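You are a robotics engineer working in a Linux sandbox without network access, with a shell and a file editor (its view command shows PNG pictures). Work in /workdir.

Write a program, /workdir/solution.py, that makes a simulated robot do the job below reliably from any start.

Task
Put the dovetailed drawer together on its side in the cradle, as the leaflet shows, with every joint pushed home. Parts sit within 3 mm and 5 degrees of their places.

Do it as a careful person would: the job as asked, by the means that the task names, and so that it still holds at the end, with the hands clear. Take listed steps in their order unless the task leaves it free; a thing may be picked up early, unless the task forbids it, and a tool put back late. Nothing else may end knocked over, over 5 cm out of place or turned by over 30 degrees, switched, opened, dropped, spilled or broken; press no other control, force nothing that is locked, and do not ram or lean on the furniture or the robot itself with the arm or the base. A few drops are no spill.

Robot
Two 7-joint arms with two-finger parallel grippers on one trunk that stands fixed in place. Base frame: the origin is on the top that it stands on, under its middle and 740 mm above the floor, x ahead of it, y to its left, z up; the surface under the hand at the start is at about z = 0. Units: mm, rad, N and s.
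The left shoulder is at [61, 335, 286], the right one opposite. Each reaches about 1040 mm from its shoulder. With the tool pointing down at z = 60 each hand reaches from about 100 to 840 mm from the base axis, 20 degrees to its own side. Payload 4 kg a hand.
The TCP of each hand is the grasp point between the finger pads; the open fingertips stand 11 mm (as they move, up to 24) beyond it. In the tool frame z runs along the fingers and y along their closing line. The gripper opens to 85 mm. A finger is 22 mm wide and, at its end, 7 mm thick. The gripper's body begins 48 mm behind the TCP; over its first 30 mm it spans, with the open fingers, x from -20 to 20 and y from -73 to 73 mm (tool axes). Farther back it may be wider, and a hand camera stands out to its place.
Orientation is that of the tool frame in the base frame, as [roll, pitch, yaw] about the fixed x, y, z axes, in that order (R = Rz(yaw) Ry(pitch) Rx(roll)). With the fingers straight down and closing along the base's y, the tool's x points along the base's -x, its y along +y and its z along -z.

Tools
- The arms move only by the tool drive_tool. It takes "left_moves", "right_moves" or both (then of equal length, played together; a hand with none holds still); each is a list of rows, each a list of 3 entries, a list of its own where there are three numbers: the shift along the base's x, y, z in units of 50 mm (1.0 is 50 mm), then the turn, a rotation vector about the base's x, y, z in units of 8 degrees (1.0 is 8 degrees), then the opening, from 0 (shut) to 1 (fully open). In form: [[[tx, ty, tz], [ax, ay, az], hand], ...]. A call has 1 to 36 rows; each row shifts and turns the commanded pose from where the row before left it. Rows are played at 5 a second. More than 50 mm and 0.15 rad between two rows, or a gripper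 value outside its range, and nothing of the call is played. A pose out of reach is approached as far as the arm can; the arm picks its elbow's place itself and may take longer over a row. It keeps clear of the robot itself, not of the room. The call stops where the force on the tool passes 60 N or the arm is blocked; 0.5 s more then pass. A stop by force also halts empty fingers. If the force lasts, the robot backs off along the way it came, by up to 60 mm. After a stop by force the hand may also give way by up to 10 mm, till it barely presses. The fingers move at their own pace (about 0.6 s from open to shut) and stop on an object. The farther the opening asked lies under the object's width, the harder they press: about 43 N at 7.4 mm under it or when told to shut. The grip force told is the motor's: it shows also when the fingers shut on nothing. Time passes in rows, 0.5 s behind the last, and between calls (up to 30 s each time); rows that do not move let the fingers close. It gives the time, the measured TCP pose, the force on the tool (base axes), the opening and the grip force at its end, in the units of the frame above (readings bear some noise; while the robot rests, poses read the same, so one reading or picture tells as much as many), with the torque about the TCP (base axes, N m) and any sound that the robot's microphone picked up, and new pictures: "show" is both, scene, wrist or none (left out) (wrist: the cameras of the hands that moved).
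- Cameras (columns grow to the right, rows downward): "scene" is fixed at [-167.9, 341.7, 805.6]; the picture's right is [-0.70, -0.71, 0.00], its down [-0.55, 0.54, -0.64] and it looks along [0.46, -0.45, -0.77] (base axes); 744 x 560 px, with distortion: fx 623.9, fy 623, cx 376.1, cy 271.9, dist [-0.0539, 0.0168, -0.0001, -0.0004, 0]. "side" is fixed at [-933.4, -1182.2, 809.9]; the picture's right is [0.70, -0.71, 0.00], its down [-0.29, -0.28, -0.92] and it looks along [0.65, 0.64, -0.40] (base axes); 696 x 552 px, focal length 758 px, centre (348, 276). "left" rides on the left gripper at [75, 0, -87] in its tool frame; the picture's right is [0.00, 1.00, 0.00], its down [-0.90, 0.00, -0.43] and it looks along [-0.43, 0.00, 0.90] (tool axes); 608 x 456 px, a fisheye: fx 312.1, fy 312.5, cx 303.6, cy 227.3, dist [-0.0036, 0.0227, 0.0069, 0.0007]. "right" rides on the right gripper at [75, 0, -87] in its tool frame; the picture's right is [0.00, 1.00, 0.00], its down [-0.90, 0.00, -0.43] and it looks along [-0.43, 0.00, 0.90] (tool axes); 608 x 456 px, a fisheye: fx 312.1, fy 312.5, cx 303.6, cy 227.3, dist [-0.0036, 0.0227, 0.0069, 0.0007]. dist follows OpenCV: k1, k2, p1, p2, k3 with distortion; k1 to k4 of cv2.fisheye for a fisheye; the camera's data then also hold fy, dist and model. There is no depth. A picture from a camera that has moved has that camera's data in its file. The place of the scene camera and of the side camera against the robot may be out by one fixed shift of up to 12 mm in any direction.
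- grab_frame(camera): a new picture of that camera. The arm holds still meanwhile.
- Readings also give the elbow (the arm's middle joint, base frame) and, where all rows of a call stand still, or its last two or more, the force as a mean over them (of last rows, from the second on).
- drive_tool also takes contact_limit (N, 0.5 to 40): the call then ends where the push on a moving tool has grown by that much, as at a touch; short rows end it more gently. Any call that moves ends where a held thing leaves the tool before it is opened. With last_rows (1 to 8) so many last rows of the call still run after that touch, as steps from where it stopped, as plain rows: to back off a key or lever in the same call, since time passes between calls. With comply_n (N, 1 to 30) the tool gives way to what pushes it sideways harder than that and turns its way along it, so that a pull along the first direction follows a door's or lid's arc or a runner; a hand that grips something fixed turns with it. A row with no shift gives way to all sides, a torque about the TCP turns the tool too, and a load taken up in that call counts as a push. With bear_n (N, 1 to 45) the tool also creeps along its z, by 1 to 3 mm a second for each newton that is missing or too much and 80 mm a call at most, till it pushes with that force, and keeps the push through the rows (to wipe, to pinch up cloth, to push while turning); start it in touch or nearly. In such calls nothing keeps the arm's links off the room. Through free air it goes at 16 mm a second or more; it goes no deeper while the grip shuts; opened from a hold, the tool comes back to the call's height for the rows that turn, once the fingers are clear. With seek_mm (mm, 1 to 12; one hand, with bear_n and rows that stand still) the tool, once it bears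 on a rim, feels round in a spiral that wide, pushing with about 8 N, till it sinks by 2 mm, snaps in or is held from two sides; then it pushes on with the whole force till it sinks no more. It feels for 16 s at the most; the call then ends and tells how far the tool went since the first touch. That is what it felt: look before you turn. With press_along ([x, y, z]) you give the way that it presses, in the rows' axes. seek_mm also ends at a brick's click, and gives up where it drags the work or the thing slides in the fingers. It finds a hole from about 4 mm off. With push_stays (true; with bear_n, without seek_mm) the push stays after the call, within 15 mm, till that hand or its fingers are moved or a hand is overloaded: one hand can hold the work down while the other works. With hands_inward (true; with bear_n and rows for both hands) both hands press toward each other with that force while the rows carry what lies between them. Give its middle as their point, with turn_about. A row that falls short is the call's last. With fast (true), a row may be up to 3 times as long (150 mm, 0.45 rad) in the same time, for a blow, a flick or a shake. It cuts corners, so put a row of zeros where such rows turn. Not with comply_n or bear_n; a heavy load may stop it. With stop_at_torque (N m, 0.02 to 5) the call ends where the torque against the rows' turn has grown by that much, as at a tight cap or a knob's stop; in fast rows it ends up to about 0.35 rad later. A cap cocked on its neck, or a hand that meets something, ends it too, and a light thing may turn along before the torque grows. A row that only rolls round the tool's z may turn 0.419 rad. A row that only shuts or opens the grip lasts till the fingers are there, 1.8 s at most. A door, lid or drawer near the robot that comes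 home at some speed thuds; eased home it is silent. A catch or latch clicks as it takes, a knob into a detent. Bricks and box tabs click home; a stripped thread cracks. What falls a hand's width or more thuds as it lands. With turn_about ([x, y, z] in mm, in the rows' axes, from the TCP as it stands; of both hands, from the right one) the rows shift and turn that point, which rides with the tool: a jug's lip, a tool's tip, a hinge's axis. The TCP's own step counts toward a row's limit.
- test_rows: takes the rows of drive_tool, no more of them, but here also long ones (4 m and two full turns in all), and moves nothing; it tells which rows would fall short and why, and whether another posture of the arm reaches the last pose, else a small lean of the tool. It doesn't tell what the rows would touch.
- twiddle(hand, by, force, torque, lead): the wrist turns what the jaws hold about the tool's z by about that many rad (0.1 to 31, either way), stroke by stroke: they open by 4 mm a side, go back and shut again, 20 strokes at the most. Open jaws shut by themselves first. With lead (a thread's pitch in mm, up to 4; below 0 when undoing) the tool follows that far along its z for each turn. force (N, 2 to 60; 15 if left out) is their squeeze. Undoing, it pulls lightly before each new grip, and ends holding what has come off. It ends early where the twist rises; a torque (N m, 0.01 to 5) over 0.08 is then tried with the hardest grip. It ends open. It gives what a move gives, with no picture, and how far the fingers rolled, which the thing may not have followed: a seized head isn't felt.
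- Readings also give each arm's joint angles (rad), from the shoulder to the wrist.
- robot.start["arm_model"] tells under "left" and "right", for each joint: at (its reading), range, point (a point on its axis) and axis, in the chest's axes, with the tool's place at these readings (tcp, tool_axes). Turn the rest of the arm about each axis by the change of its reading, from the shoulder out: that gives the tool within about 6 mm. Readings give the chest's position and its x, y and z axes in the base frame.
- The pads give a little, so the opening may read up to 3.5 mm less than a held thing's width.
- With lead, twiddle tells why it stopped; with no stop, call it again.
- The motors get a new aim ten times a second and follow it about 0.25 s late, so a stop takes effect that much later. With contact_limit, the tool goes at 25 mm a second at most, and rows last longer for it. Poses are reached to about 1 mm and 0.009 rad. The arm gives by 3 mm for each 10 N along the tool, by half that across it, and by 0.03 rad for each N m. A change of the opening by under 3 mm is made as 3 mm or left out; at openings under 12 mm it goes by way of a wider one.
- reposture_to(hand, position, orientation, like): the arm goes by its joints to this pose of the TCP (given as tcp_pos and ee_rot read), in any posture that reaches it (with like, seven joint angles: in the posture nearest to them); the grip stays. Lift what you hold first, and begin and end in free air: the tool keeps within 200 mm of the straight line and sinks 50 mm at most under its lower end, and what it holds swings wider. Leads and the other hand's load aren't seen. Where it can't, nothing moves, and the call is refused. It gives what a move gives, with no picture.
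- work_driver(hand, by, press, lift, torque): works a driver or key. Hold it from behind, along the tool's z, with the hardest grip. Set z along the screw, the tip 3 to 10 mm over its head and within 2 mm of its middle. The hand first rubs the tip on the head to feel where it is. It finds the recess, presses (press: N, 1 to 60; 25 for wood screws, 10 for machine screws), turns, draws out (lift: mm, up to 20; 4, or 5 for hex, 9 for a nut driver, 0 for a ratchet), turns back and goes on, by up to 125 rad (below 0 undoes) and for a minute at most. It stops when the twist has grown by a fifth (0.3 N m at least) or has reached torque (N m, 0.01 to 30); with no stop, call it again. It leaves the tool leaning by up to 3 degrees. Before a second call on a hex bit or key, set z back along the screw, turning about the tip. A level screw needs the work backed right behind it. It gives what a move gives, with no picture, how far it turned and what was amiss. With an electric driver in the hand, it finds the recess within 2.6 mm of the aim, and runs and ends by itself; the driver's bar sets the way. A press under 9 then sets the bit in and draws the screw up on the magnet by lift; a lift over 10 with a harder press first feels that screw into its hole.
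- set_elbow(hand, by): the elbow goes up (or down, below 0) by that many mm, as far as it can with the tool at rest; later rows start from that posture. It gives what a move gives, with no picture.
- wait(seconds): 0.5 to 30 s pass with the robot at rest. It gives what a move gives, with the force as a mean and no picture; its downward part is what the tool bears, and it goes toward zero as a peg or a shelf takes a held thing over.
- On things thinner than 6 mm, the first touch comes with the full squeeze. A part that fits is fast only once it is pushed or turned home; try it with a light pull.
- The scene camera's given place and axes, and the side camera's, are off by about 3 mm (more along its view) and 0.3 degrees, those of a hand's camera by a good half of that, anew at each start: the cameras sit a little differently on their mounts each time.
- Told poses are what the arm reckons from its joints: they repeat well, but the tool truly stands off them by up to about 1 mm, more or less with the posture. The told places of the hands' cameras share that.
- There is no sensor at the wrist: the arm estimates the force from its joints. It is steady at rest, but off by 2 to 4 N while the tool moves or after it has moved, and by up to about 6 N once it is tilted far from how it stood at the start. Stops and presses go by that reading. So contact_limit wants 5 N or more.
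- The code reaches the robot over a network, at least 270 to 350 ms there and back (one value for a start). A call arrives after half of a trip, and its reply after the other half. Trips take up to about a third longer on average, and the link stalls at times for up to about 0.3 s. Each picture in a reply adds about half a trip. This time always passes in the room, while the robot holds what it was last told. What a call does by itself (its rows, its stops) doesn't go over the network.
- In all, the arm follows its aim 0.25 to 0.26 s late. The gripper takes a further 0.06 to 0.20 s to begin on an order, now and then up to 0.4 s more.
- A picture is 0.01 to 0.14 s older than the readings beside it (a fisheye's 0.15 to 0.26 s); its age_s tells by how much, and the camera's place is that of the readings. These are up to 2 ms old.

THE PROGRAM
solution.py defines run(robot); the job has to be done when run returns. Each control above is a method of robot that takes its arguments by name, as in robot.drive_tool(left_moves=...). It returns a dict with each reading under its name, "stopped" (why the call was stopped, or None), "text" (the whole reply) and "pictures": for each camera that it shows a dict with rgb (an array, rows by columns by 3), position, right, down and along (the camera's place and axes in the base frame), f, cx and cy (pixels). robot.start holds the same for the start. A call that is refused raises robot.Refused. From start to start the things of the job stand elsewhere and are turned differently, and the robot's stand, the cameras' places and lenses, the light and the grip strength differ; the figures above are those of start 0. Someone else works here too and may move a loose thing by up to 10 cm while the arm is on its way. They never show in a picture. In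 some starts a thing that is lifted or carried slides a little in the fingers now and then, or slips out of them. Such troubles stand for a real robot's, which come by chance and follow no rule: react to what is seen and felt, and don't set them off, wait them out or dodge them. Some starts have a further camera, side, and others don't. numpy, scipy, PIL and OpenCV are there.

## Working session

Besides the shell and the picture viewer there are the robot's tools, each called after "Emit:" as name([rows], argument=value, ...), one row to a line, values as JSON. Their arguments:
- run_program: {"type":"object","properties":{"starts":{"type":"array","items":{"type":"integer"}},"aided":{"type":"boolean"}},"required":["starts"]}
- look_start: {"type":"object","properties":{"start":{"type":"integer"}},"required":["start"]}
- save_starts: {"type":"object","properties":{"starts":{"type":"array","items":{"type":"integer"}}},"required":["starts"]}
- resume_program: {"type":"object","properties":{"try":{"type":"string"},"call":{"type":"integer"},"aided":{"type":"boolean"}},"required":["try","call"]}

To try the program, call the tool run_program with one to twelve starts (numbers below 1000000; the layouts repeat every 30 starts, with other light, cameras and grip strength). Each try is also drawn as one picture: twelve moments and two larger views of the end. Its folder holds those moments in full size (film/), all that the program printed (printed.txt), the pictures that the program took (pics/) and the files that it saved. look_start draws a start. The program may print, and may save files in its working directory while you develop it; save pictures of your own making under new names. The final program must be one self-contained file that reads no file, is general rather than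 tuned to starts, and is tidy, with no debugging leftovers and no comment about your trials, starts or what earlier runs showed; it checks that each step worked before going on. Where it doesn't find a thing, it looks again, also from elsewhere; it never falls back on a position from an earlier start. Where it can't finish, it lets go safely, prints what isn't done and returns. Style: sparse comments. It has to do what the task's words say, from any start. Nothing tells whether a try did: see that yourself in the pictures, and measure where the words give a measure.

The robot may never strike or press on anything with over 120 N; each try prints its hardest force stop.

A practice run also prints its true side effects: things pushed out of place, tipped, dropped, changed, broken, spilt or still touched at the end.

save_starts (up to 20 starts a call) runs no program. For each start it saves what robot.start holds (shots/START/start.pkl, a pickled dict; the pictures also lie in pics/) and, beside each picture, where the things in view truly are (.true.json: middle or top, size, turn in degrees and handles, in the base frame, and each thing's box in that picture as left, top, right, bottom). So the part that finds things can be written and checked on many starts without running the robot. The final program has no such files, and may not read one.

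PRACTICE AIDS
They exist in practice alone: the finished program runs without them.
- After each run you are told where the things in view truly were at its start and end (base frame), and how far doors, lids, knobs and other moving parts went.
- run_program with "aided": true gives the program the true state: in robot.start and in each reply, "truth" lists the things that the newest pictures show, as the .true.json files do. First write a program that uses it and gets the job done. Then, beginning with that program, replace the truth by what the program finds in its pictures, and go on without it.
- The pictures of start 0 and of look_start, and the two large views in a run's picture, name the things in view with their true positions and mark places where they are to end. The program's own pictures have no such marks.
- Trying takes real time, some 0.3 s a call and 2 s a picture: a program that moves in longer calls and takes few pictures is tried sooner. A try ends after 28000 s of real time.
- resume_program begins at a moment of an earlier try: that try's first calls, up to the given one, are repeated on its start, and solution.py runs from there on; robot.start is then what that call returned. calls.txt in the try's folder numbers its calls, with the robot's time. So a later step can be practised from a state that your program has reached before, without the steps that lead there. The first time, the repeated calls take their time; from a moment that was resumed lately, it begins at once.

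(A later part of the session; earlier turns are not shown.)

Emit:
run_program(starts=[211,212,213,214,215,216,217,218,219,220,221,222], aided=true)

```text
start 211: the program ran to its end; ended at 592 s after 224 calls; force stops 0; side effects: none; picture: runs/041_start211/film.png
truly, at the start (base frame, mm): drawer front middle [184.0, 120.0, 60.0], turned -105.0 degrees; drawer back middle [458.0, 223.0, 68.0], turned -7.0 degrees; drawer bottom middle [307.0, -101.0, 60.0], turned 15.0 degrees; divider middle [359.0, 234.0, 60.0], turned -7.0 degrees; divider middle [409.0, 228.0, 60.0], turned -7.0 degrees; upper drawer side middle [218.0, -283.0, 15.0], turned -113.0 degrees; drawer leaflet middle [577.0, -86.0, 133.0], turned -89.0 degrees; carton leaflet middle [631.0, 405.0, 133.0], turned 90.0 degrees; slim diamond middle [470.0, 425.0, 10.0], turned -83.0 degrees; slim diamond middle [375.0, 472.0, 10.0], turned -86.0 degrees; slim diamond middle [470.0, 520.0, 10.0], turned -99.0 degrees; slotted block middle [384.0, 231.0, 15.0], turned -7.0 degrees; panel block middle [308.0, -103.0, 15.0], turned -75.0 degrees; slim diamond middle [280.0, 425.0, 10.0], turned -96.0 degrees; board rest middle [290.0, -229.0, 7.0], turned -116.0 degrees; lower drawer side middle [320.0, 70.0, 15.0], turned -90.0 degrees
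truly, at the end (base frame, mm): drawer front middle [320.0, 167.0, 69.0], turned -90.0 degrees; drawer back middle [321.0, -21.0, 69.0], turned -90.0 degrees; drawer bottom middle [339.0, 69.0, 69.0], turned 90.0 degrees; divider middle [314.0, 97.0, 69.0], turned -90.0 degrees; divider middle [315.0, 41.0, 69.0], turned -90.0 degrees; upper drawer side middle [321.0, 69.0, 123.0], turned -90.0 degrees; slim diamond middle [280.0, 425.0, 10.0], turned -96.0 degrees; slim diamond middle [280.0, 520.0, 10.0], turned -82.0 degrees; slim diamond middle [375.0, 472.0, 10.0], turned -86.0 degrees; slim diamond middle [470.0, 425.0, 10.0], turned -83.0 degrees; slim diamond middle [470.0, 520.0, 10.0], turned -99.0 degrees; slotted block middle [384.0, 231.0, 15.0], turned -7.0 degrees; ten-sided frame middle [335.0, 700.0, 12.0], turned -90.0 degrees; carton leaflet middle [631.0, 405.0, 133.0], turned 90.0 degrees
The drawer is together.
fitted [1, 1, 1, 1, 1, 1] calls 224 views 63

start 212: the program ran to its end; ended at 832 s after 254 calls; force stops 0; side effects: none; picture: runs/041_start212/film.png
truly, at the start (base frame, mm): drawer front middle [139.0, 143.0, 60.0], turned -131.0 degrees; drawer back middle [428.0, 287.0, 68.0], turned 9.0 degrees; drawer bottom middle [252.0, -154.0, 60.0], turned 9.0 degrees; divider middle [330.0, 271.0, 60.0], turned 9.0 degrees; divider middle [379.0, 279.0, 60.0], turned 9.0 degrees; upper drawer side middle [290.0, -347.0, 10.0], turned 93.0 degrees; drawer leaflet middle [604.0, -215.0, 133.0], turned -92.0 degrees; carton leaflet middle [631.0, 355.0, 133.0], turned 90.0 degrees; lower drawer side middle [320.0, 20.0, 15.0], turned -90.0 degrees; slim diamond middle [470.0, 375.0, 10.0], turned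 -83.0 degrees; slim diamond middle [470.0, 470.0, 10.0], turned -99.0 degrees; slim diamond middle [375.0, 422.0, 10.0], turned -86.0 degrees; panel block middle [252.0, -157.0, 15.0], turned -81.0 degrees; slotted block middle [354.0, 275.0, 15.0], turned 9.0 degrees; slim diamond middle [280.0, 375.0, 10.0], turned -96.0 degrees; slim diamond middle [280.0, 470.0, 10.0], turned -82.0 degrees
truly, at the end (base frame, mm): drawer front middle [320.0, 120.0, 69.0], turned -90.0 degrees; drawer back middle [321.0, -69.0, 69.0], turned -90.0 degrees; drawer bottom middle [340.0, 22.0, 69.0], turned -90.0 degrees; divider middle [314.0, 48.0, 69.0], turned -90.0 degrees; divider middle [311.0, -8.0, 69.0], turned -90.0 degrees; upper drawer side middle [321.0, 21.0, 123.0], turned -90.0 degrees; slim diamond middle [280.0, 470.0, 10.0], turned -82.0 degrees; slim diamond middle [280.0, 375.0, 10.0], turned -96.0 degrees; slim diamond middle [375.0, 422.0, 10.0], turned -86.0 degrees; slim diamond middle [470.0, 470.0, 10.0], turned -99.0 degrees; slotted block middle [355.0, 275.0, 15.0], turned 9.0 degrees; slim diamond middle [470.0, 375.0, 10.0], turned -83.0 degrees; ten-sided frame middle [335.0, 650.0, 12.0], turned -90.0 degrees; board rest middle [301.0, -292.0, 7.0], turned -124.0 degrees; carton leaflet middle [631.0, 355.0, 133.0], turned 90.0 degrees
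Setback: the bottom isn't where it was seen.
The drawer is together.
fitted [1, 1, 1, 1, 1, 1] calls 254 views 73

start 213: the program ran to its end; ended at 639 s after 215 calls; force stops 0; side effects: none; picture: runs/041_start213/film.png
truly, at the start (base frame, mm): drawer front middle [381.0, -50.0, 60.0], turned -161.0 degrees; drawer back middle [418.0, 106.0, 68.0], turned -15.0 degrees; drawer bottom middle [304.0, -286.0, 60.0], turned 7.0 degrees; divider middle [321.0, 133.0, 60.0], turned -15.0 degrees; divider middle [369.0, 119.0, 60.0], turned -15.0 degrees; upper drawer side middle [322.0, -446.0, 19.0], turned -146.0 degrees; drawer leaflet middle [574.0, -258.0, 133.0], turned -90.0 degrees; carton leaflet middle [581.0, 205.0, 133.0], turned 90.0 degrees; panel block middle [304.0, -284.0, 15.0], turned -83.0 degrees; slotted block middle [345.0, 126.0, 15.0], turned -15.0 degrees; board rest middle [277.0, -451.0, 7.0], turned -55.0 degrees; slim diamond middle [420.0, 225.0, 10.0], turned -83.0 degrees; lower drawer side middle [270.0, -130.0, 15.0], turned -90.0 degrees; slim diamond middle [325.0, 272.0, 10.0], turned -86.0 degrees; slim diamond middle [420.0, 320.0, 10.0], turned -99.0 degrees; slim diamond middle [230.0, 225.0, 10.0], turned -96.0 degrees
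truly, at the end (base frame, mm): drawer front middle [270.0, -31.0, 69.0], turned -90.0 degrees; drawer back middle [271.0, -219.0, 69.0], turned -90.0 degrees; drawer bottom middle [289.0, -129.0, 69.0], turned 90.0 degrees; divider middle [263.0, -102.0, 69.0], turned -90.0 degrees; divider middle [264.0, -158.0, 69.0], turned -90.0 degrees; upper drawer side middle [270.0, -130.0, 123.0], turned -90.0 degrees; ten-sided frame middle [285.0, 500.0, 12.0], turned -90.0 degrees; board rest middle [277.0, -453.0, 7.0], turned -56.0 degrees; slim diamond middle [230.0, 320.0, 10.0], turned -82.0 degrees; slim diamond middle [420.0, 320.0, 10.0], turned -99.0 degrees; slim diamond middle [325.0, 272.0, 10.0], turned -86.0 degrees; panel block middle [304.0, -284.0, 15.0], turned -83.0 degrees; slim diamond middle [230.0, 225.0, 10.0], turned -96.0 degrees; slim diamond middle [420.0, 225.0, 10.0], turned -83.0 degrees; broad diamond middle [420.0, 680.0, 10.0], turned -99.0 degrees; parquetry leaflet middle [589.0, 660.0, 133.0], turned -90.0 degrees
The drawer is together.
fitted [1, 1, 1, 1, 1, 1] calls 215 views 60

start 214: the program ran to its end; ended at 670 s after 215 calls; force stops 0; side effects: none; picture: runs/041_start214/film.png
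truly, at the start (base frame, mm): drawer front middle [178.0, 190.0, 60.0], turned -143.0 degrees; drawer back middle [439.0, 97.0, 68.0], turned -12.0 degrees; drawer bottom middle [408.0, -249.0, 60.0], turned 13.0 degrees; divider middle [341.0, 117.0, 60.0], turned -12.0 degrees; divider middle [390.0, 107.0, 60.0], turned -12.0 degrees; upper drawer side middle [281.0, -467.0, 6.0], turned 171.0 degrees; drawer leaflet middle [630.0, -275.0, 133.0], turned -90.0 degrees; panel block middle [408.0, -251.0, 15.0], turned -77.0 degrees; slotted block middle [366.0, 112.0, 15.0], turned -12.0 degrees; board rest middle [370.0, -375.0, 7.0], turned -90.0 degrees; carton leaflet middle [631.0, 255.0, 133.0], turned 90.0 degrees; slim diamond middle [470.0, 275.0, 10.0], turned -83.0 degrees; lower drawer side middle [320.0, -80.0, 15.0], turned -90.0 degrees; slim diamond middle [375.0, 322.0, 10.0], turned -86.0 degrees; slim diamond middle [280.0, 275.0, 10.0], turned -96.0 degrees; slim diamond middle [470.0, 370.0, 10.0], turned -99.0 degrees
truly, at the end (base frame, mm): drawer front middle [319.0, 19.0, 69.0], turned -90.0 degrees; drawer back middle [319.0, -170.0, 69.0], turned -90.0 degrees; drawer bottom middle [338.0, -80.0, 69.0], turned 90.0 degrees; divider middle [313.0, -52.0, 69.0], turned -90.0 degrees; divider middle [313.0, -108.0, 69.0], turned -90.0 degrees; upper drawer side middle [319.0, -80.0, 123.0], turned -90.0 degrees; slim diamond middle [280.0, 370.0, 10.0], turned -82.0 degrees; ten-sided frame middle [335.0, 550.0, 12.0], turned -90.0 degrees; slim diamond middle [375.0, 322.0, 10.0], turned -86.0 degrees; board rest middle [370.0, -375.0, 7.0], turned -90.0 degrees; slim diamond middle [280.0, 275.0, 10.0], turned -96.0 degrees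; slim diamond middle [470.0, 370.0, 10.0], turned -99.0 degrees; slim diamond middle [470.0, 275.0, 10.0], turned -83.0 degrees
The drawer is together.
fitted [1, 1, 1, 1, 1, 1] calls 215 views 59

start 215: the program ran to its end; ended at 703 s after 218 calls; force stops 0; side effects: none; picture: runs/041_start215/film.png
truly, at the start (base frame, mm): drawer front middle [326.0, -24.0, 60.0], turned -123.0 degrees; drawer back middle [356.0, 266.0, 68.0], turned -10.0 degrees; drawer bottom middle [222.0, -159.0, 60.0], turned 30.0 degrees; divider middle [257.0, 282.0, 60.0], turned -10.0 degrees; divider middle [306.0, 274.0, 60.0], turned -10.0 degrees; upper drawer side middle [303.0, -353.0, 15.0], turned -128.0 degrees; drawer leaflet middle [528.0, -106.0, 133.0], turned -89.0 degrees; carton leaflet middle [531.0, 355.0, 133.0], turned 90.0 degrees; slim diamond middle [370.0, 375.0, 10.0], turned -83.0 degrees; slotted block middle [282.0, 278.0, 15.0], turned -10.0 degrees; panel block middle [223.0, -161.0, 15.0], turned -60.0 degrees; slim diamond middle [370.0, 470.0, 10.0], turned -99.0 degrees; slim diamond middle [275.0, 422.0, 10.0], turned -86.0 degrees; lower drawer side middle [220.0, 20.0, 15.0], turned -90.0 degrees; board rest middle [270.0, -275.0, 7.0], turned -90.0 degrees; slim diamond middle [180.0, 375.0, 10.0], turned -96.0 degrees
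truly, at the end (base frame, mm): drawer front middle [221.0, 120.0, 69.0], turned -90.0 degrees; drawer back middle [221.0, -69.0, 69.0], turned -90.0 degrees; drawer bottom middle [240.0, 22.0, 69.0], turned 90.0 degrees; divider middle [214.0, 49.0, 69.0], turned 90.0 degrees; divider middle [214.0, -7.0, 69.0], turned -90.0 degrees; upper drawer side middle [221.0, 21.0, 123.0], turned -90.0 degrees; slim diamond middle [275.0, 422.0, 10.0], turned -86.0 degrees; slim diamond middle [370.0, 470.0, 10.0], turned -99.0 degrees; slim diamond middle [370.0, 375.0, 10.0], turned -83.0 degrees; slim diamond middle [180.0, 470.0, 10.0], turned -82.0 degrees; slim diamond middle [180.0, 375.0, 10.0], turned -96.0 degrees; carton leaflet middle [531.0, 355.0, 133.0], turned 90.0 degrees; slotted block middle [282.0, 278.0, 15.0], turned -10.0 degrees; ten-sided frame middle [235.0, 650.0, 12.0], turned -90.0 degrees; board rest middle [270.0, -275.0, 7.0], turned -90.0 degrees
truly, parts that move: brown carton left top flap turns from 90 (shut) to 0 (open) degrees: 0 at the start, 0 to 0 on the way, 0 at the end; brown carton front top flap turns from 90 (shut) to 0 (open) degrees: 0 at the start, 0 to 0 on the way, 0 at the end
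The drawer is together.
fitted [1, 1, 1, 1, 1, 1] calls 218 views 61

start 216: the program ran to its end; ended at 899 s after 286 calls; force stops 0; side effects: none; picture: runs/041_start216/film.png
truly, at the start (base frame, mm): drawer front middle [432.0, 89.0, 60.0], turned 151.0 degrees; drawer back middle [421.0, 202.0, 68.0], turned -7.0 degrees; drawer bottom middle [382.0, -170.0, 60.0], turned -27.0 degrees; divider middle [322.0, 214.0, 60.0], turned -7.0 degrees; divider middle [371.0, 208.0, 60.0], turned -7.0 degrees; upper drawer side middle [273.0, -389.0, 6.0], turned 136.0 degrees; carton leaflet middle [631.0, 355.0, 133.0], turned 90.0 degrees; slim diamond middle [470.0, 375.0, 10.0], turned -83.0 degrees; slotted block middle [346.0, 211.0, 15.0], turned -7.0 degrees; panel block middle [381.0, -172.0, 15.0], turned -117.0 degrees; drawer leaflet middle [620.0, -118.0, 133.0], turned -98.0 degrees; slim diamond middle [375.0, 422.0, 10.0], turned -86.0 degrees; slim diamond middle [470.0, 470.0, 10.0], turned -99.0 degrees; board rest middle [370.0, -275.0, 7.0], turned -90.0 degrees; slim diamond middle [280.0, 375.0, 10.0], turned -96.0 degrees; slim diamond middle [280.0, 470.0, 10.0], turned -82.0 degrees
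truly, at the end (base frame, mm): drawer front middle [321.0, 120.0, 69.0], turned -90.0 degrees; drawer back middle [320.0, -69.0, 69.0], turned -90.0 degrees; drawer bottom middle [340.0, 21.0, 69.0], turned -90.0 degrees; divider middle [315.0, 48.0, 69.0], turned -90.0 degrees; divider middle [315.0, -8.0, 69.0], turned -90.0 degrees; upper drawer side middle [321.0, 21.0, 123.0], turned -90.0 degrees; slim diamond middle [280.0, 470.0, 10.0], turned -82.0 degrees; slim diamond middle [280.0, 375.0, 10.0], turned -96.0 degrees; slim diamond middle [375.0, 422.0, 10.0], turned -86.0 degrees; slim diamond middle [470.0, 470.0, 10.0], turned -99.0 degrees; slim diamond middle [470.0, 375.0, 10.0], turned -83.0 degrees; ten-sided frame middle [335.0, 650.0, 12.0], turned -90.0 degrees; slotted block middle [346.0, 211.0, 15.0], turned -7.0 degrees; board rest middle [370.0, -275.0, 7.0], turned -90.0 degrees
Setback: the upper side slipped out of the fingers.
The drawer is together.
fitted [1, 1, 1, 1, 1, 1] calls 286 views 79

start 217: the program ran to its end; ended at 696 s after 240 calls; force stops 0; side effects: none; picture: runs/041_start217/film.png
truly, at the start (base frame, mm): drawer front middle [125.0, 86.0, 60.0], turned 159.0 degrees; drawer back middle [452.0, 177.0, 68.0], turned -26.0 degrees; drawer bottom middle [354.0, -156.0, 60.0], turned 34.0 degrees; divider middle [362.0, 220.0, 60.0], turned -26.0 degrees; divider middle [407.0, 199.0, 60.0], turned -26.0 degrees; upper drawer side middle [369.0, -412.0, 6.0], turned -41.0 degrees; drawer leaflet middle [638.0, -161.0, 133.0], turned -89.0 degrees; panel block middle [355.0, -158.0, 15.0], turned -56.0 degrees; lower drawer side middle [320.0, 20.0, 15.0], turned -90.0 degrees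; slotted block middle [384.0, 209.0, 15.0], turned -26.0 degrees; board rest middle [370.0, -275.0, 7.0], turned -90.0 degrees; slim diamond middle [470.0, 375.0, 10.0], turned -83.0 degrees; slim diamond middle [280.0, 375.0, 10.0], turned -96.0 degrees; slim diamond middle [375.0, 422.0, 10.0], turned -86.0 degrees; carton leaflet middle [631.0, 355.0, 133.0], turned 90.0 degrees; slim diamond middle [470.0, 470.0, 10.0], turned -99.0 degrees
truly, at the end (base frame, mm): drawer front middle [320.0, 119.0, 69.0], turned -90.0 degrees; drawer back middle [319.0, -70.0, 69.0], turned -90.0 degrees; drawer bottom middle [339.0, 20.0, 69.0], turned 90.0 degrees; divider middle [314.0, 48.0, 69.0], turned -90.0 degrees; divider middle [313.0, -8.0, 69.0], turned -91.0 degrees; upper drawer side middle [320.0, 20.0, 123.0], turned -90.0 degrees; slim diamond middle [280.0, 470.0, 10.0], turned -82.0 degrees; slim diamond middle [280.0, 375.0, 10.0], turned -96.0 degrees; slim diamond middle [375.0, 422.0, 10.0], turned -86.0 degrees; slim diamond middle [470.0, 470.0, 10.0], turned -99.0 degrees; slim diamond middle [470.0, 375.0, 10.0], turned -83.0 degrees; ten-sided frame middle [335.0, 650.0, 12.0], turned -90.0 degrees; slotted block middle [384.0, 209.0, 15.0], turned -26.0 degrees; board rest middle [370.0, -275.0, 7.0], turned -90.0 degrees; carton leaflet middle [631.0, 355.0, 133.0], turned 90.0 degrees
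The drawer is together.
fitted [1, 1, 1, 1, 1, 1] calls 240 views 63

start 218: the program ran to its end; ended at 668 s after 219 calls; force stops 0; side effects: none; picture: runs/041_start218/film.png
truly, at the start (base frame, mm): drawer front middle [421.0, 204.0, 60.0], turned 112.0 degrees; drawer back middle [280.0, 246.0, 68.0], turned 23.0 degrees; drawer bottom middle [296.0, -161.0, 60.0], turned -26.0 degrees; divider middle [188.0, 207.0, 60.0], turned 23.0 degrees; divider middle [234.0, 227.0, 60.0], turned 23.0 degrees; upper drawer side middle [247.0, -374.0, 6.0], turned 179.0 degrees; drawer leaflet middle [574.0, -132.0, 133.0], turned -86.0 degrees; carton leaflet middle [581.0, 355.0, 133.0], turned 90.0 degrees; slim diamond middle [420.0, 375.0, 10.0], turned -83.0 degrees; panel block middle [295.0, -163.0, 15.0], turned -116.0 degrees; slim diamond middle [420.0, 470.0, 10.0], turned -99.0 degrees; slim diamond middle [325.0, 422.0, 10.0], turned -86.0 degrees; lower drawer side middle [270.0, 20.0, 15.0], turned -90.0 degrees; board rest middle [320.0, -275.0, 7.0], turned -90.0 degrees; slim diamond middle [230.0, 375.0, 10.0], turned -96.0 degrees; slotted block middle [211.0, 217.0, 15.0], turned 23.0 degrees
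truly, at the end (base frame, mm): drawer front middle [271.0, 119.0, 69.0], turned -90.0 degrees; drawer back middle [271.0, -70.0, 69.0], turned -90.0 degrees; drawer bottom middle [290.0, 19.0, 69.0], turned -90.0 degrees; divider middle [266.0, -8.0, 69.0], turned -90.0 degrees; divider middle [264.0, 48.0, 69.0], turned -90.0 degrees; upper drawer side middle [271.0, 20.0, 123.0], turned -90.0 degrees; slim diamond middle [325.0, 422.0, 10.0], turned -86.0 degrees; slim diamond middle [230.0, 470.0, 10.0], turned -82.0 degrees; slim diamond middle [230.0, 375.0, 10.0], turned -96.0 degrees; slim diamond middle [420.0, 470.0, 10.0], turned -99.0 degrees; slim diamond middle [420.0, 375.0, 10.0], turned -83.0 degrees; ten-sided frame middle [285.0, 650.0, 12.0], turned -90.0 degrees; carton leaflet middle [581.0, 355.0, 133.0], turned 90.0 degrees; slotted block middle [211.0, 217.0, 15.0], turned 23.0 degrees; board rest middle [320.0, -275.0, 7.0], turned -90.0 degrees
The drawer is together.
fitted [1, 1, 1, 1, 1, 1] calls 219 views 59

start 219: the program ran to its end; ended at 635 s after 209 calls; force stops 0; side effects: none; picture: runs/041_start219/film.png
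truly, at the start (base frame, mm): drawer front middle [414.0, 63.0, 60.0], turned 31.0 degrees; drawer back middle [395.0, 214.0, 68.0], turned 4.0 degrees; drawer bottom middle [337.0, -227.0, 60.0], turned -13.0 degrees; divider middle [296.0, 208.0, 60.0], turned 4.0 degrees; divider middle [346.0, 211.0, 60.0], turned 4.0 degrees; upper drawer side middle [326.0, -429.0, 13.0], turned -38.0 degrees; drawer leaflet middle [573.0, -193.0, 133.0], turned -90.0 degrees; slotted block middle [321.0, 209.0, 15.0], turned 4.0 degrees; panel block middle [337.0, -230.0, 15.0], turned -103.0 degrees; carton leaflet middle [581.0, 305.0, 133.0], turned 90.0 degrees; slim diamond middle [420.0, 325.0, 10.0], turned -83.0 degrees; board rest middle [299.0, -376.0, 7.0], turned -83.0 degrees; lower drawer side middle [270.0, -30.0, 15.0], turned -90.0 degrees; slim diamond middle [325.0, 372.0, 10.0], turned -86.0 degrees; slim diamond middle [230.0, 325.0, 10.0], turned -96.0 degrees; slim diamond middle [420.0, 420.0, 10.0], turned -99.0 degrees
truly, at the end (base frame, mm): drawer front middle [269.0, 68.0, 69.0], turned -89.0 degrees; drawer back middle [270.0, -120.0, 69.0], turned -90.0 degrees; drawer bottom middle [289.0, -30.0, 69.0], turned -90.0 degrees; divider middle [264.0, -58.0, 69.0], turned -90.0 degrees; divider middle [263.0, -3.0, 69.0], turned -90.0 degrees; upper drawer side middle [270.0, -30.0, 123.0], turned -90.0 degrees; slim diamond middle [230.0, 420.0, 10.0], turned -82.0 degrees; slim diamond middle [325.0, 372.0, 10.0], turned -86.0 degrees; slim diamond middle [420.0, 420.0, 10.0], turned -99.0 degrees; slim diamond middle [230.0, 325.0, 10.0], turned -96.0 degrees; ten-sided frame middle [285.0, 600.0, 12.0], turned -90.0 degrees; board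 rest middle [299.0, -376.0, 7.0], turned -83.0 degrees; slim diamond middle [420.0, 325.0, 10.0], turned -83.0 degrees; slotted block middle [321.0, 209.0, 15.0], turned 4.0 degrees; carton leaflet middle [581.0, 305.0, 133.0], turned 90.0 degrees
The drawer is together.
fitted [1, 1, 1, 1, 1, 1] calls 209 views 59

start 220: the program ran to its end; ended at 872 s after 279 calls; force stops 0; side effects: none; picture: runs/041_start220/film.png
truly, at the start (base frame, mm): drawer front middle [427.0, -160.0, 60.0], turned -168.0 degrees; drawer back middle [378.0, 108.0, 68.0], turned 9.0 degrees; drawer bottom middle [365.0, -261.0, 60.0], turned 21.0 degrees; divider middle [279.0, 92.0, 60.0], turned 9.0 degrees; divider middle [329.0, 100.0, 60.0], turned 9.0 degrees; upper drawer side middle [230.0, -449.0, 6.0], turned 141.0 degrees; drawer leaflet middle [576.0, -234.0, 133.0], turned -90.0 degrees; slotted block middle [304.0, 96.0, 15.0], turned 9.0 degrees; lower drawer side middle [270.0, -80.0, 15.0], turned -90.0 degrees; panel block middle [366.0, -263.0, 15.0], turned -69.0 degrees; board rest middle [320.0, -375.0, 7.0], turned -90.0 degrees; slim diamond middle [420.0, 275.0, 10.0], turned -83.0 degrees; carton leaflet middle [581.0, 255.0, 133.0], turned 90.0 degrees; slim diamond middle [230.0, 275.0, 10.0], turned -96.0 degrees; slim diamond middle [325.0, 322.0, 10.0], turned -86.0 degrees; slim diamond middle [420.0, 370.0, 10.0], turned -99.0 degrees
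truly, at the end (base frame, mm): drawer front middle [270.0, 18.0, 69.0], turned -90.0 degrees; drawer back middle [270.0, -170.0, 69.0], turned -90.0 degrees; drawer bottom middle [289.0, -81.0, 69.0], turned 90.0 degrees; divider middle [264.0, -109.0, 69.0], turned -90.0 degrees; divider middle [263.0, -53.0, 69.0], turned -90.0 degrees; upper drawer side middle [270.0, -81.0, 123.0], turned -90.0 degrees; ten-sided frame middle [285.0, 550.0, 12.0], turned -90.0 degrees; slim diamond middle [230.0, 370.0, 10.0], turned -82.0 degrees; slim diamond middle [325.0, 322.0, 10.0], turned -86.0 degrees; slim diamond middle [420.0, 370.0, 10.0], turned -99.0 degrees; board rest middle [320.0, -375.0, 7.0], turned -90.0 degrees; slim diamond middle [230.0, 275.0, 10.0], turned -96.0 degrees; slim diamond middle [420.0, 275.0, 10.0], turned -83.0 degrees; panel block middle [366.0, -263.0, 15.0], turned -69.0 degrees; carton leaflet middle [581.0, 255.0, 133.0], turned 90.0 degrees
The first divider isn't home.
The first divider isn't home.
The drawer is together.
fitted [1, 1, 1, 1, 1, 1] calls 279 views 76

start 221: the program ran to its end; ended at 636 s after 201 calls; force stops 0; side effects: none; picture: runs/041_start221/film.png
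truly, at the start (base frame, mm): drawer front middle [348.0, 79.0, 60.0], turned -157.0 degrees; drawer back middle [392.0, 188.0, 68.0], turned -6.0 degrees; drawer bottom middle [325.0, -196.0, 60.0], turned 14.0 degrees; divider middle [292.0, 198.0, 60.0], turned -6.0 degrees; divider middle [342.0, 193.0, 60.0], turned -6.0 degrees; upper drawer side middle [329.0, -329.0, 20.0], turned -177.0 degrees; carton leaflet middle [581.0, 305.0, 133.0], turned 90.0 degrees; drawer leaflet middle [580.0, -170.0, 133.0], turned -101.0 degrees; slim diamond middle [420.0, 325.0, 10.0], turned -83.0 degrees; panel block middle [325.0, -198.0, 15.0], turned -76.0 degrees; slim diamond middle [420.0, 420.0, 10.0], turned -99.0 degrees; slotted block middle [317.0, 196.0, 15.0], turned -6.0 degrees; board rest middle [357.0, -346.0, 7.0], turned -86.0 degrees; slim diamond middle [325.0, 372.0, 10.0], turned -86.0 degrees; lower drawer side middle [270.0, -30.0, 15.0], turned -90.0 degrees; slim diamond middle [230.0, 325.0, 10.0], turned -96.0 degrees
truly, at the end (base frame, mm): drawer front middle [269.0, 69.0, 69.0], turned -89.0 degrees; drawer back middle [269.0, -119.0, 69.0], turned -90.0 degrees; drawer bottom middle [288.0, -29.0, 69.0], turned 90.0 degrees; divider middle [262.0, -58.0, 69.0], turned -90.0 degrees; divider middle [262.0, -2.0, 69.0], turned -90.0 degrees; upper drawer side middle [269.0, -30.0, 123.0], turned -90.0 degrees; slim diamond middle [230.0, 420.0, 10.0], turned -82.0 degrees; slim diamond middle [325.0, 372.0, 10.0], turned -86.0 degrees; slim diamond middle [420.0, 420.0, 10.0], turned -99.0 degrees; slim diamond middle [230.0, 325.0, 10.0], turned -96.0 degrees; ten-sided frame middle [285.0, 600.0, 12.0], turned -90.0 degrees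; slim diamond middle [420.0, 325.0, 10.0], turned -83.0 degrees; board rest middle [357.0, -346.0, 7.0], turned -86.0 degrees; carton leaflet middle [581.0, 305.0, 133.0], turned 90.0 degrees; slotted block middle [318.0, 196.0, 15.0], turned -6.0 degrees
The drawer is together.
fitted [1, 1, 1, 1, 1, 1] calls 201 views 59

start 222: the program ran to its end; ended at 605 s after 201 calls; force stops 0; side effects: none; picture: runs/041_start222/film.png
truly, at the start (base frame, mm): drawer front middle [75.0, 134.0, 60.0], turned -105.0 degrees; drawer back middle [379.0, 154.0, 68.0], turned 8.0 degrees; drawer bottom middle [164.0, -248.0, 60.0], turned 3.0 degrees; divider middle [280.0, 140.0, 60.0], turned 8.0 degrees; divider middle [329.0, 147.0, 60.0], turned 8.0 degrees; upper drawer side middle [193.0, -487.0, 6.0], turned 178.0 degrees; drawer leaflet middle [507.0, -199.0, 133.0], turned -87.0 degrees; carton leaflet middle [531.0, 255.0, 133.0], turned 90.0 degrees; slotted block middle [305.0, 144.0, 15.0], turned 8.0 degrees; slim diamond middle [370.0, 275.0, 10.0], turned -83.0 degrees; slim diamond middle [370.0, 370.0, 10.0], turned -99.0 degrees; slim diamond middle [275.0, 322.0, 10.0], turned -86.0 degrees; board rest middle [270.0, -375.0, 7.0], turned -90.0 degrees; lower drawer side middle [220.0, -80.0, 15.0], turned -90.0 degrees; slim diamond middle [180.0, 275.0, 10.0], turned -96.0 degrees; panel block middle [164.0, -250.0, 15.0], turned -87.0 degrees
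truly, at the end (base frame, mm): drawer front middle [219.0, 19.0, 69.0], turned -89.0 degrees; drawer back middle [219.0, -169.0, 69.0], turned -90.0 degrees; drawer bottom middle [238.0, -79.0, 69.0], turned 90.0 degrees; divider middle [213.0, -108.0, 69.0], turned -90.0 degrees; divider middle [213.0, -52.0, 69.0], turned -90.0 degrees; upper drawer side middle [219.0, -80.0, 123.0], turned -90.0 degrees; slim diamond middle [370.0, 370.0, 10.0], turned -99.0 degrees; ten-sided frame middle [235.0, 550.0, 12.0], turned -90.0 degrees; slim diamond middle [275.0, 322.0, 10.0], turned -86.0 degrees; slim diamond middle [180.0, 370.0, 10.0], turned -82.0 degrees; board rest middle [270.0, -375.0, 7.0], turned -90.0 degrees; slim diamond middle [370.0, 275.0, 10.0], turned -83.0 degrees; slim diamond middle [180.0, 275.0, 10.0], turned -96.0 degrees; carton leaflet middle [531.0, 255.0, 133.0], turned 90.0 degrees; parquetry leaflet middle [539.0, 710.0, 133.0], turned -90.0 degrees
The drawer is together.
fitted [1, 1, 1, 1, 1, 1] calls 201 views 59
```

```bash
cd /workdir && grep -E "(grip|slip|sight|lined|sink|sway|touch|press|relax|review) (first|second)" runs/041_start212/notes.txt | cut -c1-175 | tail -22; ls runs/041_start212 runs/041_start212/film; python - <<'E'
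import pickle,glob,numpy as np
for d in sorted(glob.glob('/workdir/runs/04[01]*')):
    L=pickle.load(open(d+'/log.pkl','rb')); out={}
    for _,_,k in L[-10:]:
        t=k.get('truth') or []
        low=[x['centre'] for x in t if x['name']=='lower drawer side']
        if low:
            ds=sorted([np.subtract(x['centre'],low[0]).tolist() for x in t if x['name']=='divider'],key=lambda v:-v[1])
            if len(ds)==2: out=ds
    print(d[-3:],[v[0] for v in out],end=' | ')
E
```

```text
#167 v53 slip first divider firm=q0.87 n121 x=[-0.   -0.12 -3.39] best=q0.87 n121 bx=[-0.   -0.12 -3.39] moved=False
#167 v53 sight first divider fit=q0.80 n1667 x=([0.83 0.06 -0.25 | -3 -1 2] [-0.50 0.04 0.02 | 1 -4 0])
#172 v53 lined first divider miss=[-0.04 0.06 7.72 | 1 -0 -1]
#173 v53 sink first divider to=-2 miss=[-0.45 -0.03 -0.28 | 1 -2 -1] f=[-0.5  1.7  5.3] stop=False
#174 v53 press first divider miss=[-0.15 -0.73 -0.28 | 1 -2 -1] force=[-1.6  2.9 14.3]
#175 v53 relax first divider miss=[0.05 -0.63 -0.18 | -1 -2 -1] force=[-0.4  1.1  3.1]
#179 v55 review first divider fit=q0.74 c0.82 m0.74 n402 off=[-0.32 -0.11 1.12 | -4 1 1] ok=True leans=False
#185 v57 grip second divider width=8.10 squeeze=30.60 force=[-0.4  0.1  0.8]
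#187 v58 slip second divider firm=q0.52 n121 x=[ 0.11 -0.66 -2.93] best=q0.83 n115 bx=[  4.14  -6.51 -17.71] moved=True
#190 v59 slip second divider firm=q0.73 n115 x=[-0.06 -0.68  0.44] best=q0.73 n115 bx=[-0.06 -0.68  0.44] moved=False
#190 v59 sight second divider fit=q0.82 n1013 x=([0.50 -0.31 -0.98 | -2 1 4] [-0.03 -0.06 -0.01 | 2 1 -0])
#194 v59 touch second divider slid=1.93 f=[0.2 0.4 1.3] stop=True
#195 v60 slip second divider firm=q0.80 n115 x=[-0.02  0.15  2.86] best=q0.80 n115 bx=[-0.02  0.15  2.86] moved=False
#195 v60 sight second divider fit=q0.83 n943 x=([1.15 -0.13 -0.49 | -0 -1 5] [0.14 0.00 0.00 | 0 2 -0])
#197 v61 slip second divider firm=q0.81 n115 x=[0.11 0.23 1.48] best=q0.81 n115 bx=[0.11 0.23 1.48] moved=False
#197 v61 sight second divider fit=q0.76 n1862 x=([0.68 0.14 -0.96 | 1 1 4] [0.33 0.01 0.15 | 0 3 -0])
#210 v61 lined second divider miss=[-0.16 -0.27 6.89 | 4 3 0]
#211 v61 sink second divider to=-2 miss=[0.44 -0.47 0.20 | 4 1 0] f=[-0.2  0.2  4.3] stop=False
#212 v61 press second divider miss=[0.73 -0.57 0.03 | 2 -3 0] force=[-1.5  0.3 10.9]
#213 v61 relax second divider miss=[0.74 -0.17 0.12 | 2 -1 0] force=[ 0.5 -0.7  2.9]
#217 v63 review first divider fit=q0.79 c0.83 m0.79 n387 off=[0.06 0.11 -1.62 | -7 2 4] ok=True leans=False
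#217 v63 review second divider fit=q0.84 c0.79 m0.84 n386 off=[-2.00 -0.30 -1.33 | -5 -2 1] ok=True leans=False
runs/041_start212:
calls.txt
film
film.png
log.pkl
notes.txt
pics
printed.txt
solution.py

runs/041_start212/film:
00_0s.png
01_63s.png
02_97s.png
03_166s.png
04_198s.png
05_262s.png
06_320s.png
07_406s.png
08_477s.png
09_597s.png
10_701s.png
11_832s.png
151 [-7.0, -7.0] | 203 [-7.0, -7.0] | 205 [-7.0, -7.0] | 206 [-6.0, -6.0] | 207 [-7.0, -7.0] | 208 [-7.0, -7.0] | 209 [-7.0, -6.0] | 210 [-8.0, -7.0] | 211 [-6.0, -5.0] | 212 [-7.0, -10.0] | 213 [-7.0, -6.0] | 214 [-6.0, -6.0] | 215 [-7.0, -7.0] | 216 [-6.0, -6.0] | 217 [-6.0, -7.0] | 218 [-7.0, -5.0] | 219 [-7.0, -6.0] | 220 [-7.0, -6.0] | 221 [-7.0, -7.0] | 222 [-6.0, -6.0] | 
```

View /workdir/runs/041_start212/film.png

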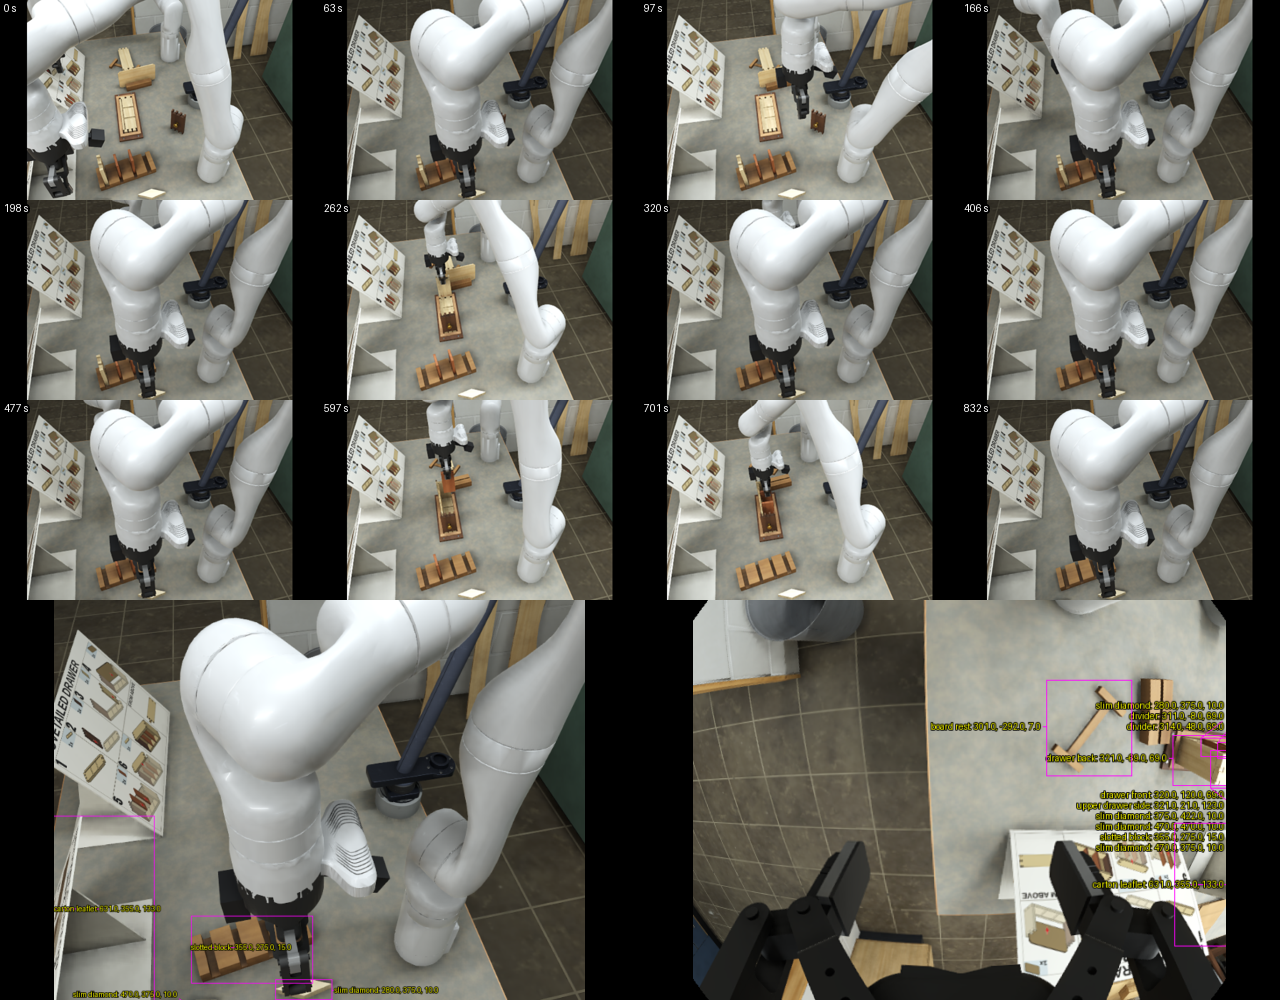

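```bash
cd /workdir && python - <<'E'
import pickle,glob,re,numpy as np
rows=[]
for d in sorted(glob.glob('/workdir/runs/03[478]*')+glob.glob('/workdir/runs/04[01]*')):
    L=pickle.load(open(d+'/log.pkl','rb'))
    for l in open(d+'/notes.txt'):
        m=re.search(r'v(\d+) review (first|second) divider fit=q(\S+).*off=\[(\S+) (\S+) (\S+) \| (\S+).*ok=(\w+)',l)
        if not m: continue
        t=L[int(m[1])][2].get('truth') or []
        low=[x['centre'] for x in t if x['name']=='lower drawer side']
        if not low: continue
        ds=[np.subtract(x['centre'],low[0]) for x in t if x['name']=='divider']
        ds=[v for v in ds if abs(v[1]-(28 if m[2]=='first' else -28))<10 and abs(v[0])<25]
        if ds: rows.append((ds[0][0],float(m[4])-6.6,ds[0][2]-54,float(m[6]),m[8]=='True',d[-12:]+':'+m[1]+m[2][0]))
a=np.array([r[:4] for r in rows])
for x in np.unique(a[:,0]): s=a[a[:,0]==x,1]; print('true x',x,len(s),'est %.2f +- %.2f'%(s.mean(),s.std()),s.min().round(1),s.max().round(1))
for z in np.unique(a[:,2]): s=a[a[:,2]==z,3]; print('true z',z,len(s),'est %.2f +- %.2f'%(s.mean(),s.std()),s.min().round(1),s.max().round(1))
print([r for r in rows if not r[4] or r[0]<-8])
E
grep -E "(plan|grip|sink|sway|touch|press|review) (first)" runs/041_start220/notes.txt | cut -c1-165 | head -24
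```

```text
true x -11.0 1 est -10.68 +- 0.00 -10.7 -10.7
true x -10.0 3 est -8.95 +- 0.10 -9.1 -8.8
true x -9.0 1 est -8.60 +- 0.00 -8.6 -8.6
true x -8.0 7 est -8.17 +- 1.04 -9.4 -6.3
true x -7.0 102 est -7.04 +- 0.74 -8.8 -5.0
true x -6.0 100 est -6.54 +- 0.86 -9.0 -4.6
true x -5.0 3 est -5.00 +- 0.73 -5.9 -4.1
true z 0.0 217 est -1.10 +- 1.12 -3.2 4.4
[(np.float64(-10.0), -8.969999999999999, np.float64(0.0), -0.55, True, '034_start151:72f'), (np.float64(-10.0), -9.059999999999999, np.float64(0.0), 0.08, True, '034_start151:79f'), (np.float64(-10.0), -8.82, np.float64(0.0), -1.76, True, '034_start159:70s'), (np.float64(-11.0), -10.68, np.float64(0.0), 4.4, False, '037_start192:48s'), (np.float64(-6.0), -7.63, np.float64(0.0), 2.23, False, '038_start201:41f'), (np.float64(-9.0), -8.6, np.float64(0.0), -1.33, True, '041_start212:63s'), (np.float64(-7.0), -8.77, np.float64(0.0), 2.3, False, '041_start220:41f'), (np.float64(-6.0), -8.98, np.float64(0.0), 2.39, False, '041_start220:53f')]
#111 v33 plan first divider hand=left span=8.00 direct=True start=[328.85 99.40 101.44 | 4 7 1737] end=[263.48 -53.22 111.13 | -2 -3 1]
#119 v35 grip first divider width=8.00 squeeze=34.90 force=[0.5 1.7 2.1]
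#128 v37 touch first divider slid=-0.09 f=[-1.9  1.2  4. ] stop=True
#138 v39 sink first divider to=-2 miss=[-0.14 0.19 -0.17 | 1 -2 -0] f=[-1.2  2.3  5. ] stop=False
#139 v39 press first divider miss=[-0.04 -0.22 -0.27 | 3 -2 1] force=[-2.1  3.9 13.2]
#144 v41 review first divider fit=q0.75 c0.84 m0.75 n402 off=[-2.17 -0.18 2.30 | -2 4 2] ok=False leans=False
#144 v41 plan first divider hand=right span=8.00 direct=True start=[262.47 -53.16 113.62 | -5 2 0] end=[263.48 -53.22 111.13 | -2 -3 1]
#152 v43 grip first divider width=8.00 squeeze=34.70 force=[ 0.3  1.1 -1.3]
#153 v43 sink first divider to=-2 miss=[-2.07 1.12 -1.59 | 1 1 16] f=[0.1 0.8 1.5] stop=False
#154 v43 press first divider miss=[-1.97 1.43 -1.59 | -2 1 13] force=[-0.7  0.4  9. ]
#159 v45 review first divider fit=q0.82 c0.86 m0.82 n385 off=[-0.99 0.54 -0.92 | -4 2 7] ok=True leans=False
#187 v53 review first divider fit=q0.77 c0.76 m0.77 n402 off=[-2.38 0.02 2.39 | -4 3 10] ok=False leans=False
#187 v53 plan first divider hand=right span=8.00 direct=True start=[262.05 -52.75 113.39 | -7 1 7] end=[263.48 -53.22 111.13 | -2 -3 1]
#195 v55 grip first divider width=8.00 squeeze=35.00 force=[-0.2  1.  -0.1]
#196 v55 sink first divider to=-2 miss=[-2.66 1.42 3.47 | -4 3 24] f=[0.1 1.  0.4] stop=True
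#197 v55 sway first divider to=-2 miss=[-0.16 -0.26 3.37 | 2 3 2] f=[-0.5  1.3  3.5] stop=True
#198 v55 sway first divider to=-2 miss=[-0.26 -0.69 3.37 | -2 3 1] f=[-1.3  1.  -1. ] stop=True
#205 v57 touch first divider slid=3.45 f=[ 1.3 -0.6  2.3] stop=True
#213 v59 sink first divider to=-2 miss=[0.02 -0.13 -0.10 | 2 2 -2] f=[-1.   0.9  5.4] stop=False
#214 v59 press first divider miss=[0.21 0.52 -0.20 | 1 0 -2] force=[-2.2 -0.5 15.3]
#219 v61 review first divider fit=q0.77 c0.84 m0.77 n386 off=[-0.10 -0.12 -1.77 | -5 1 1] ok=True leans=False
```

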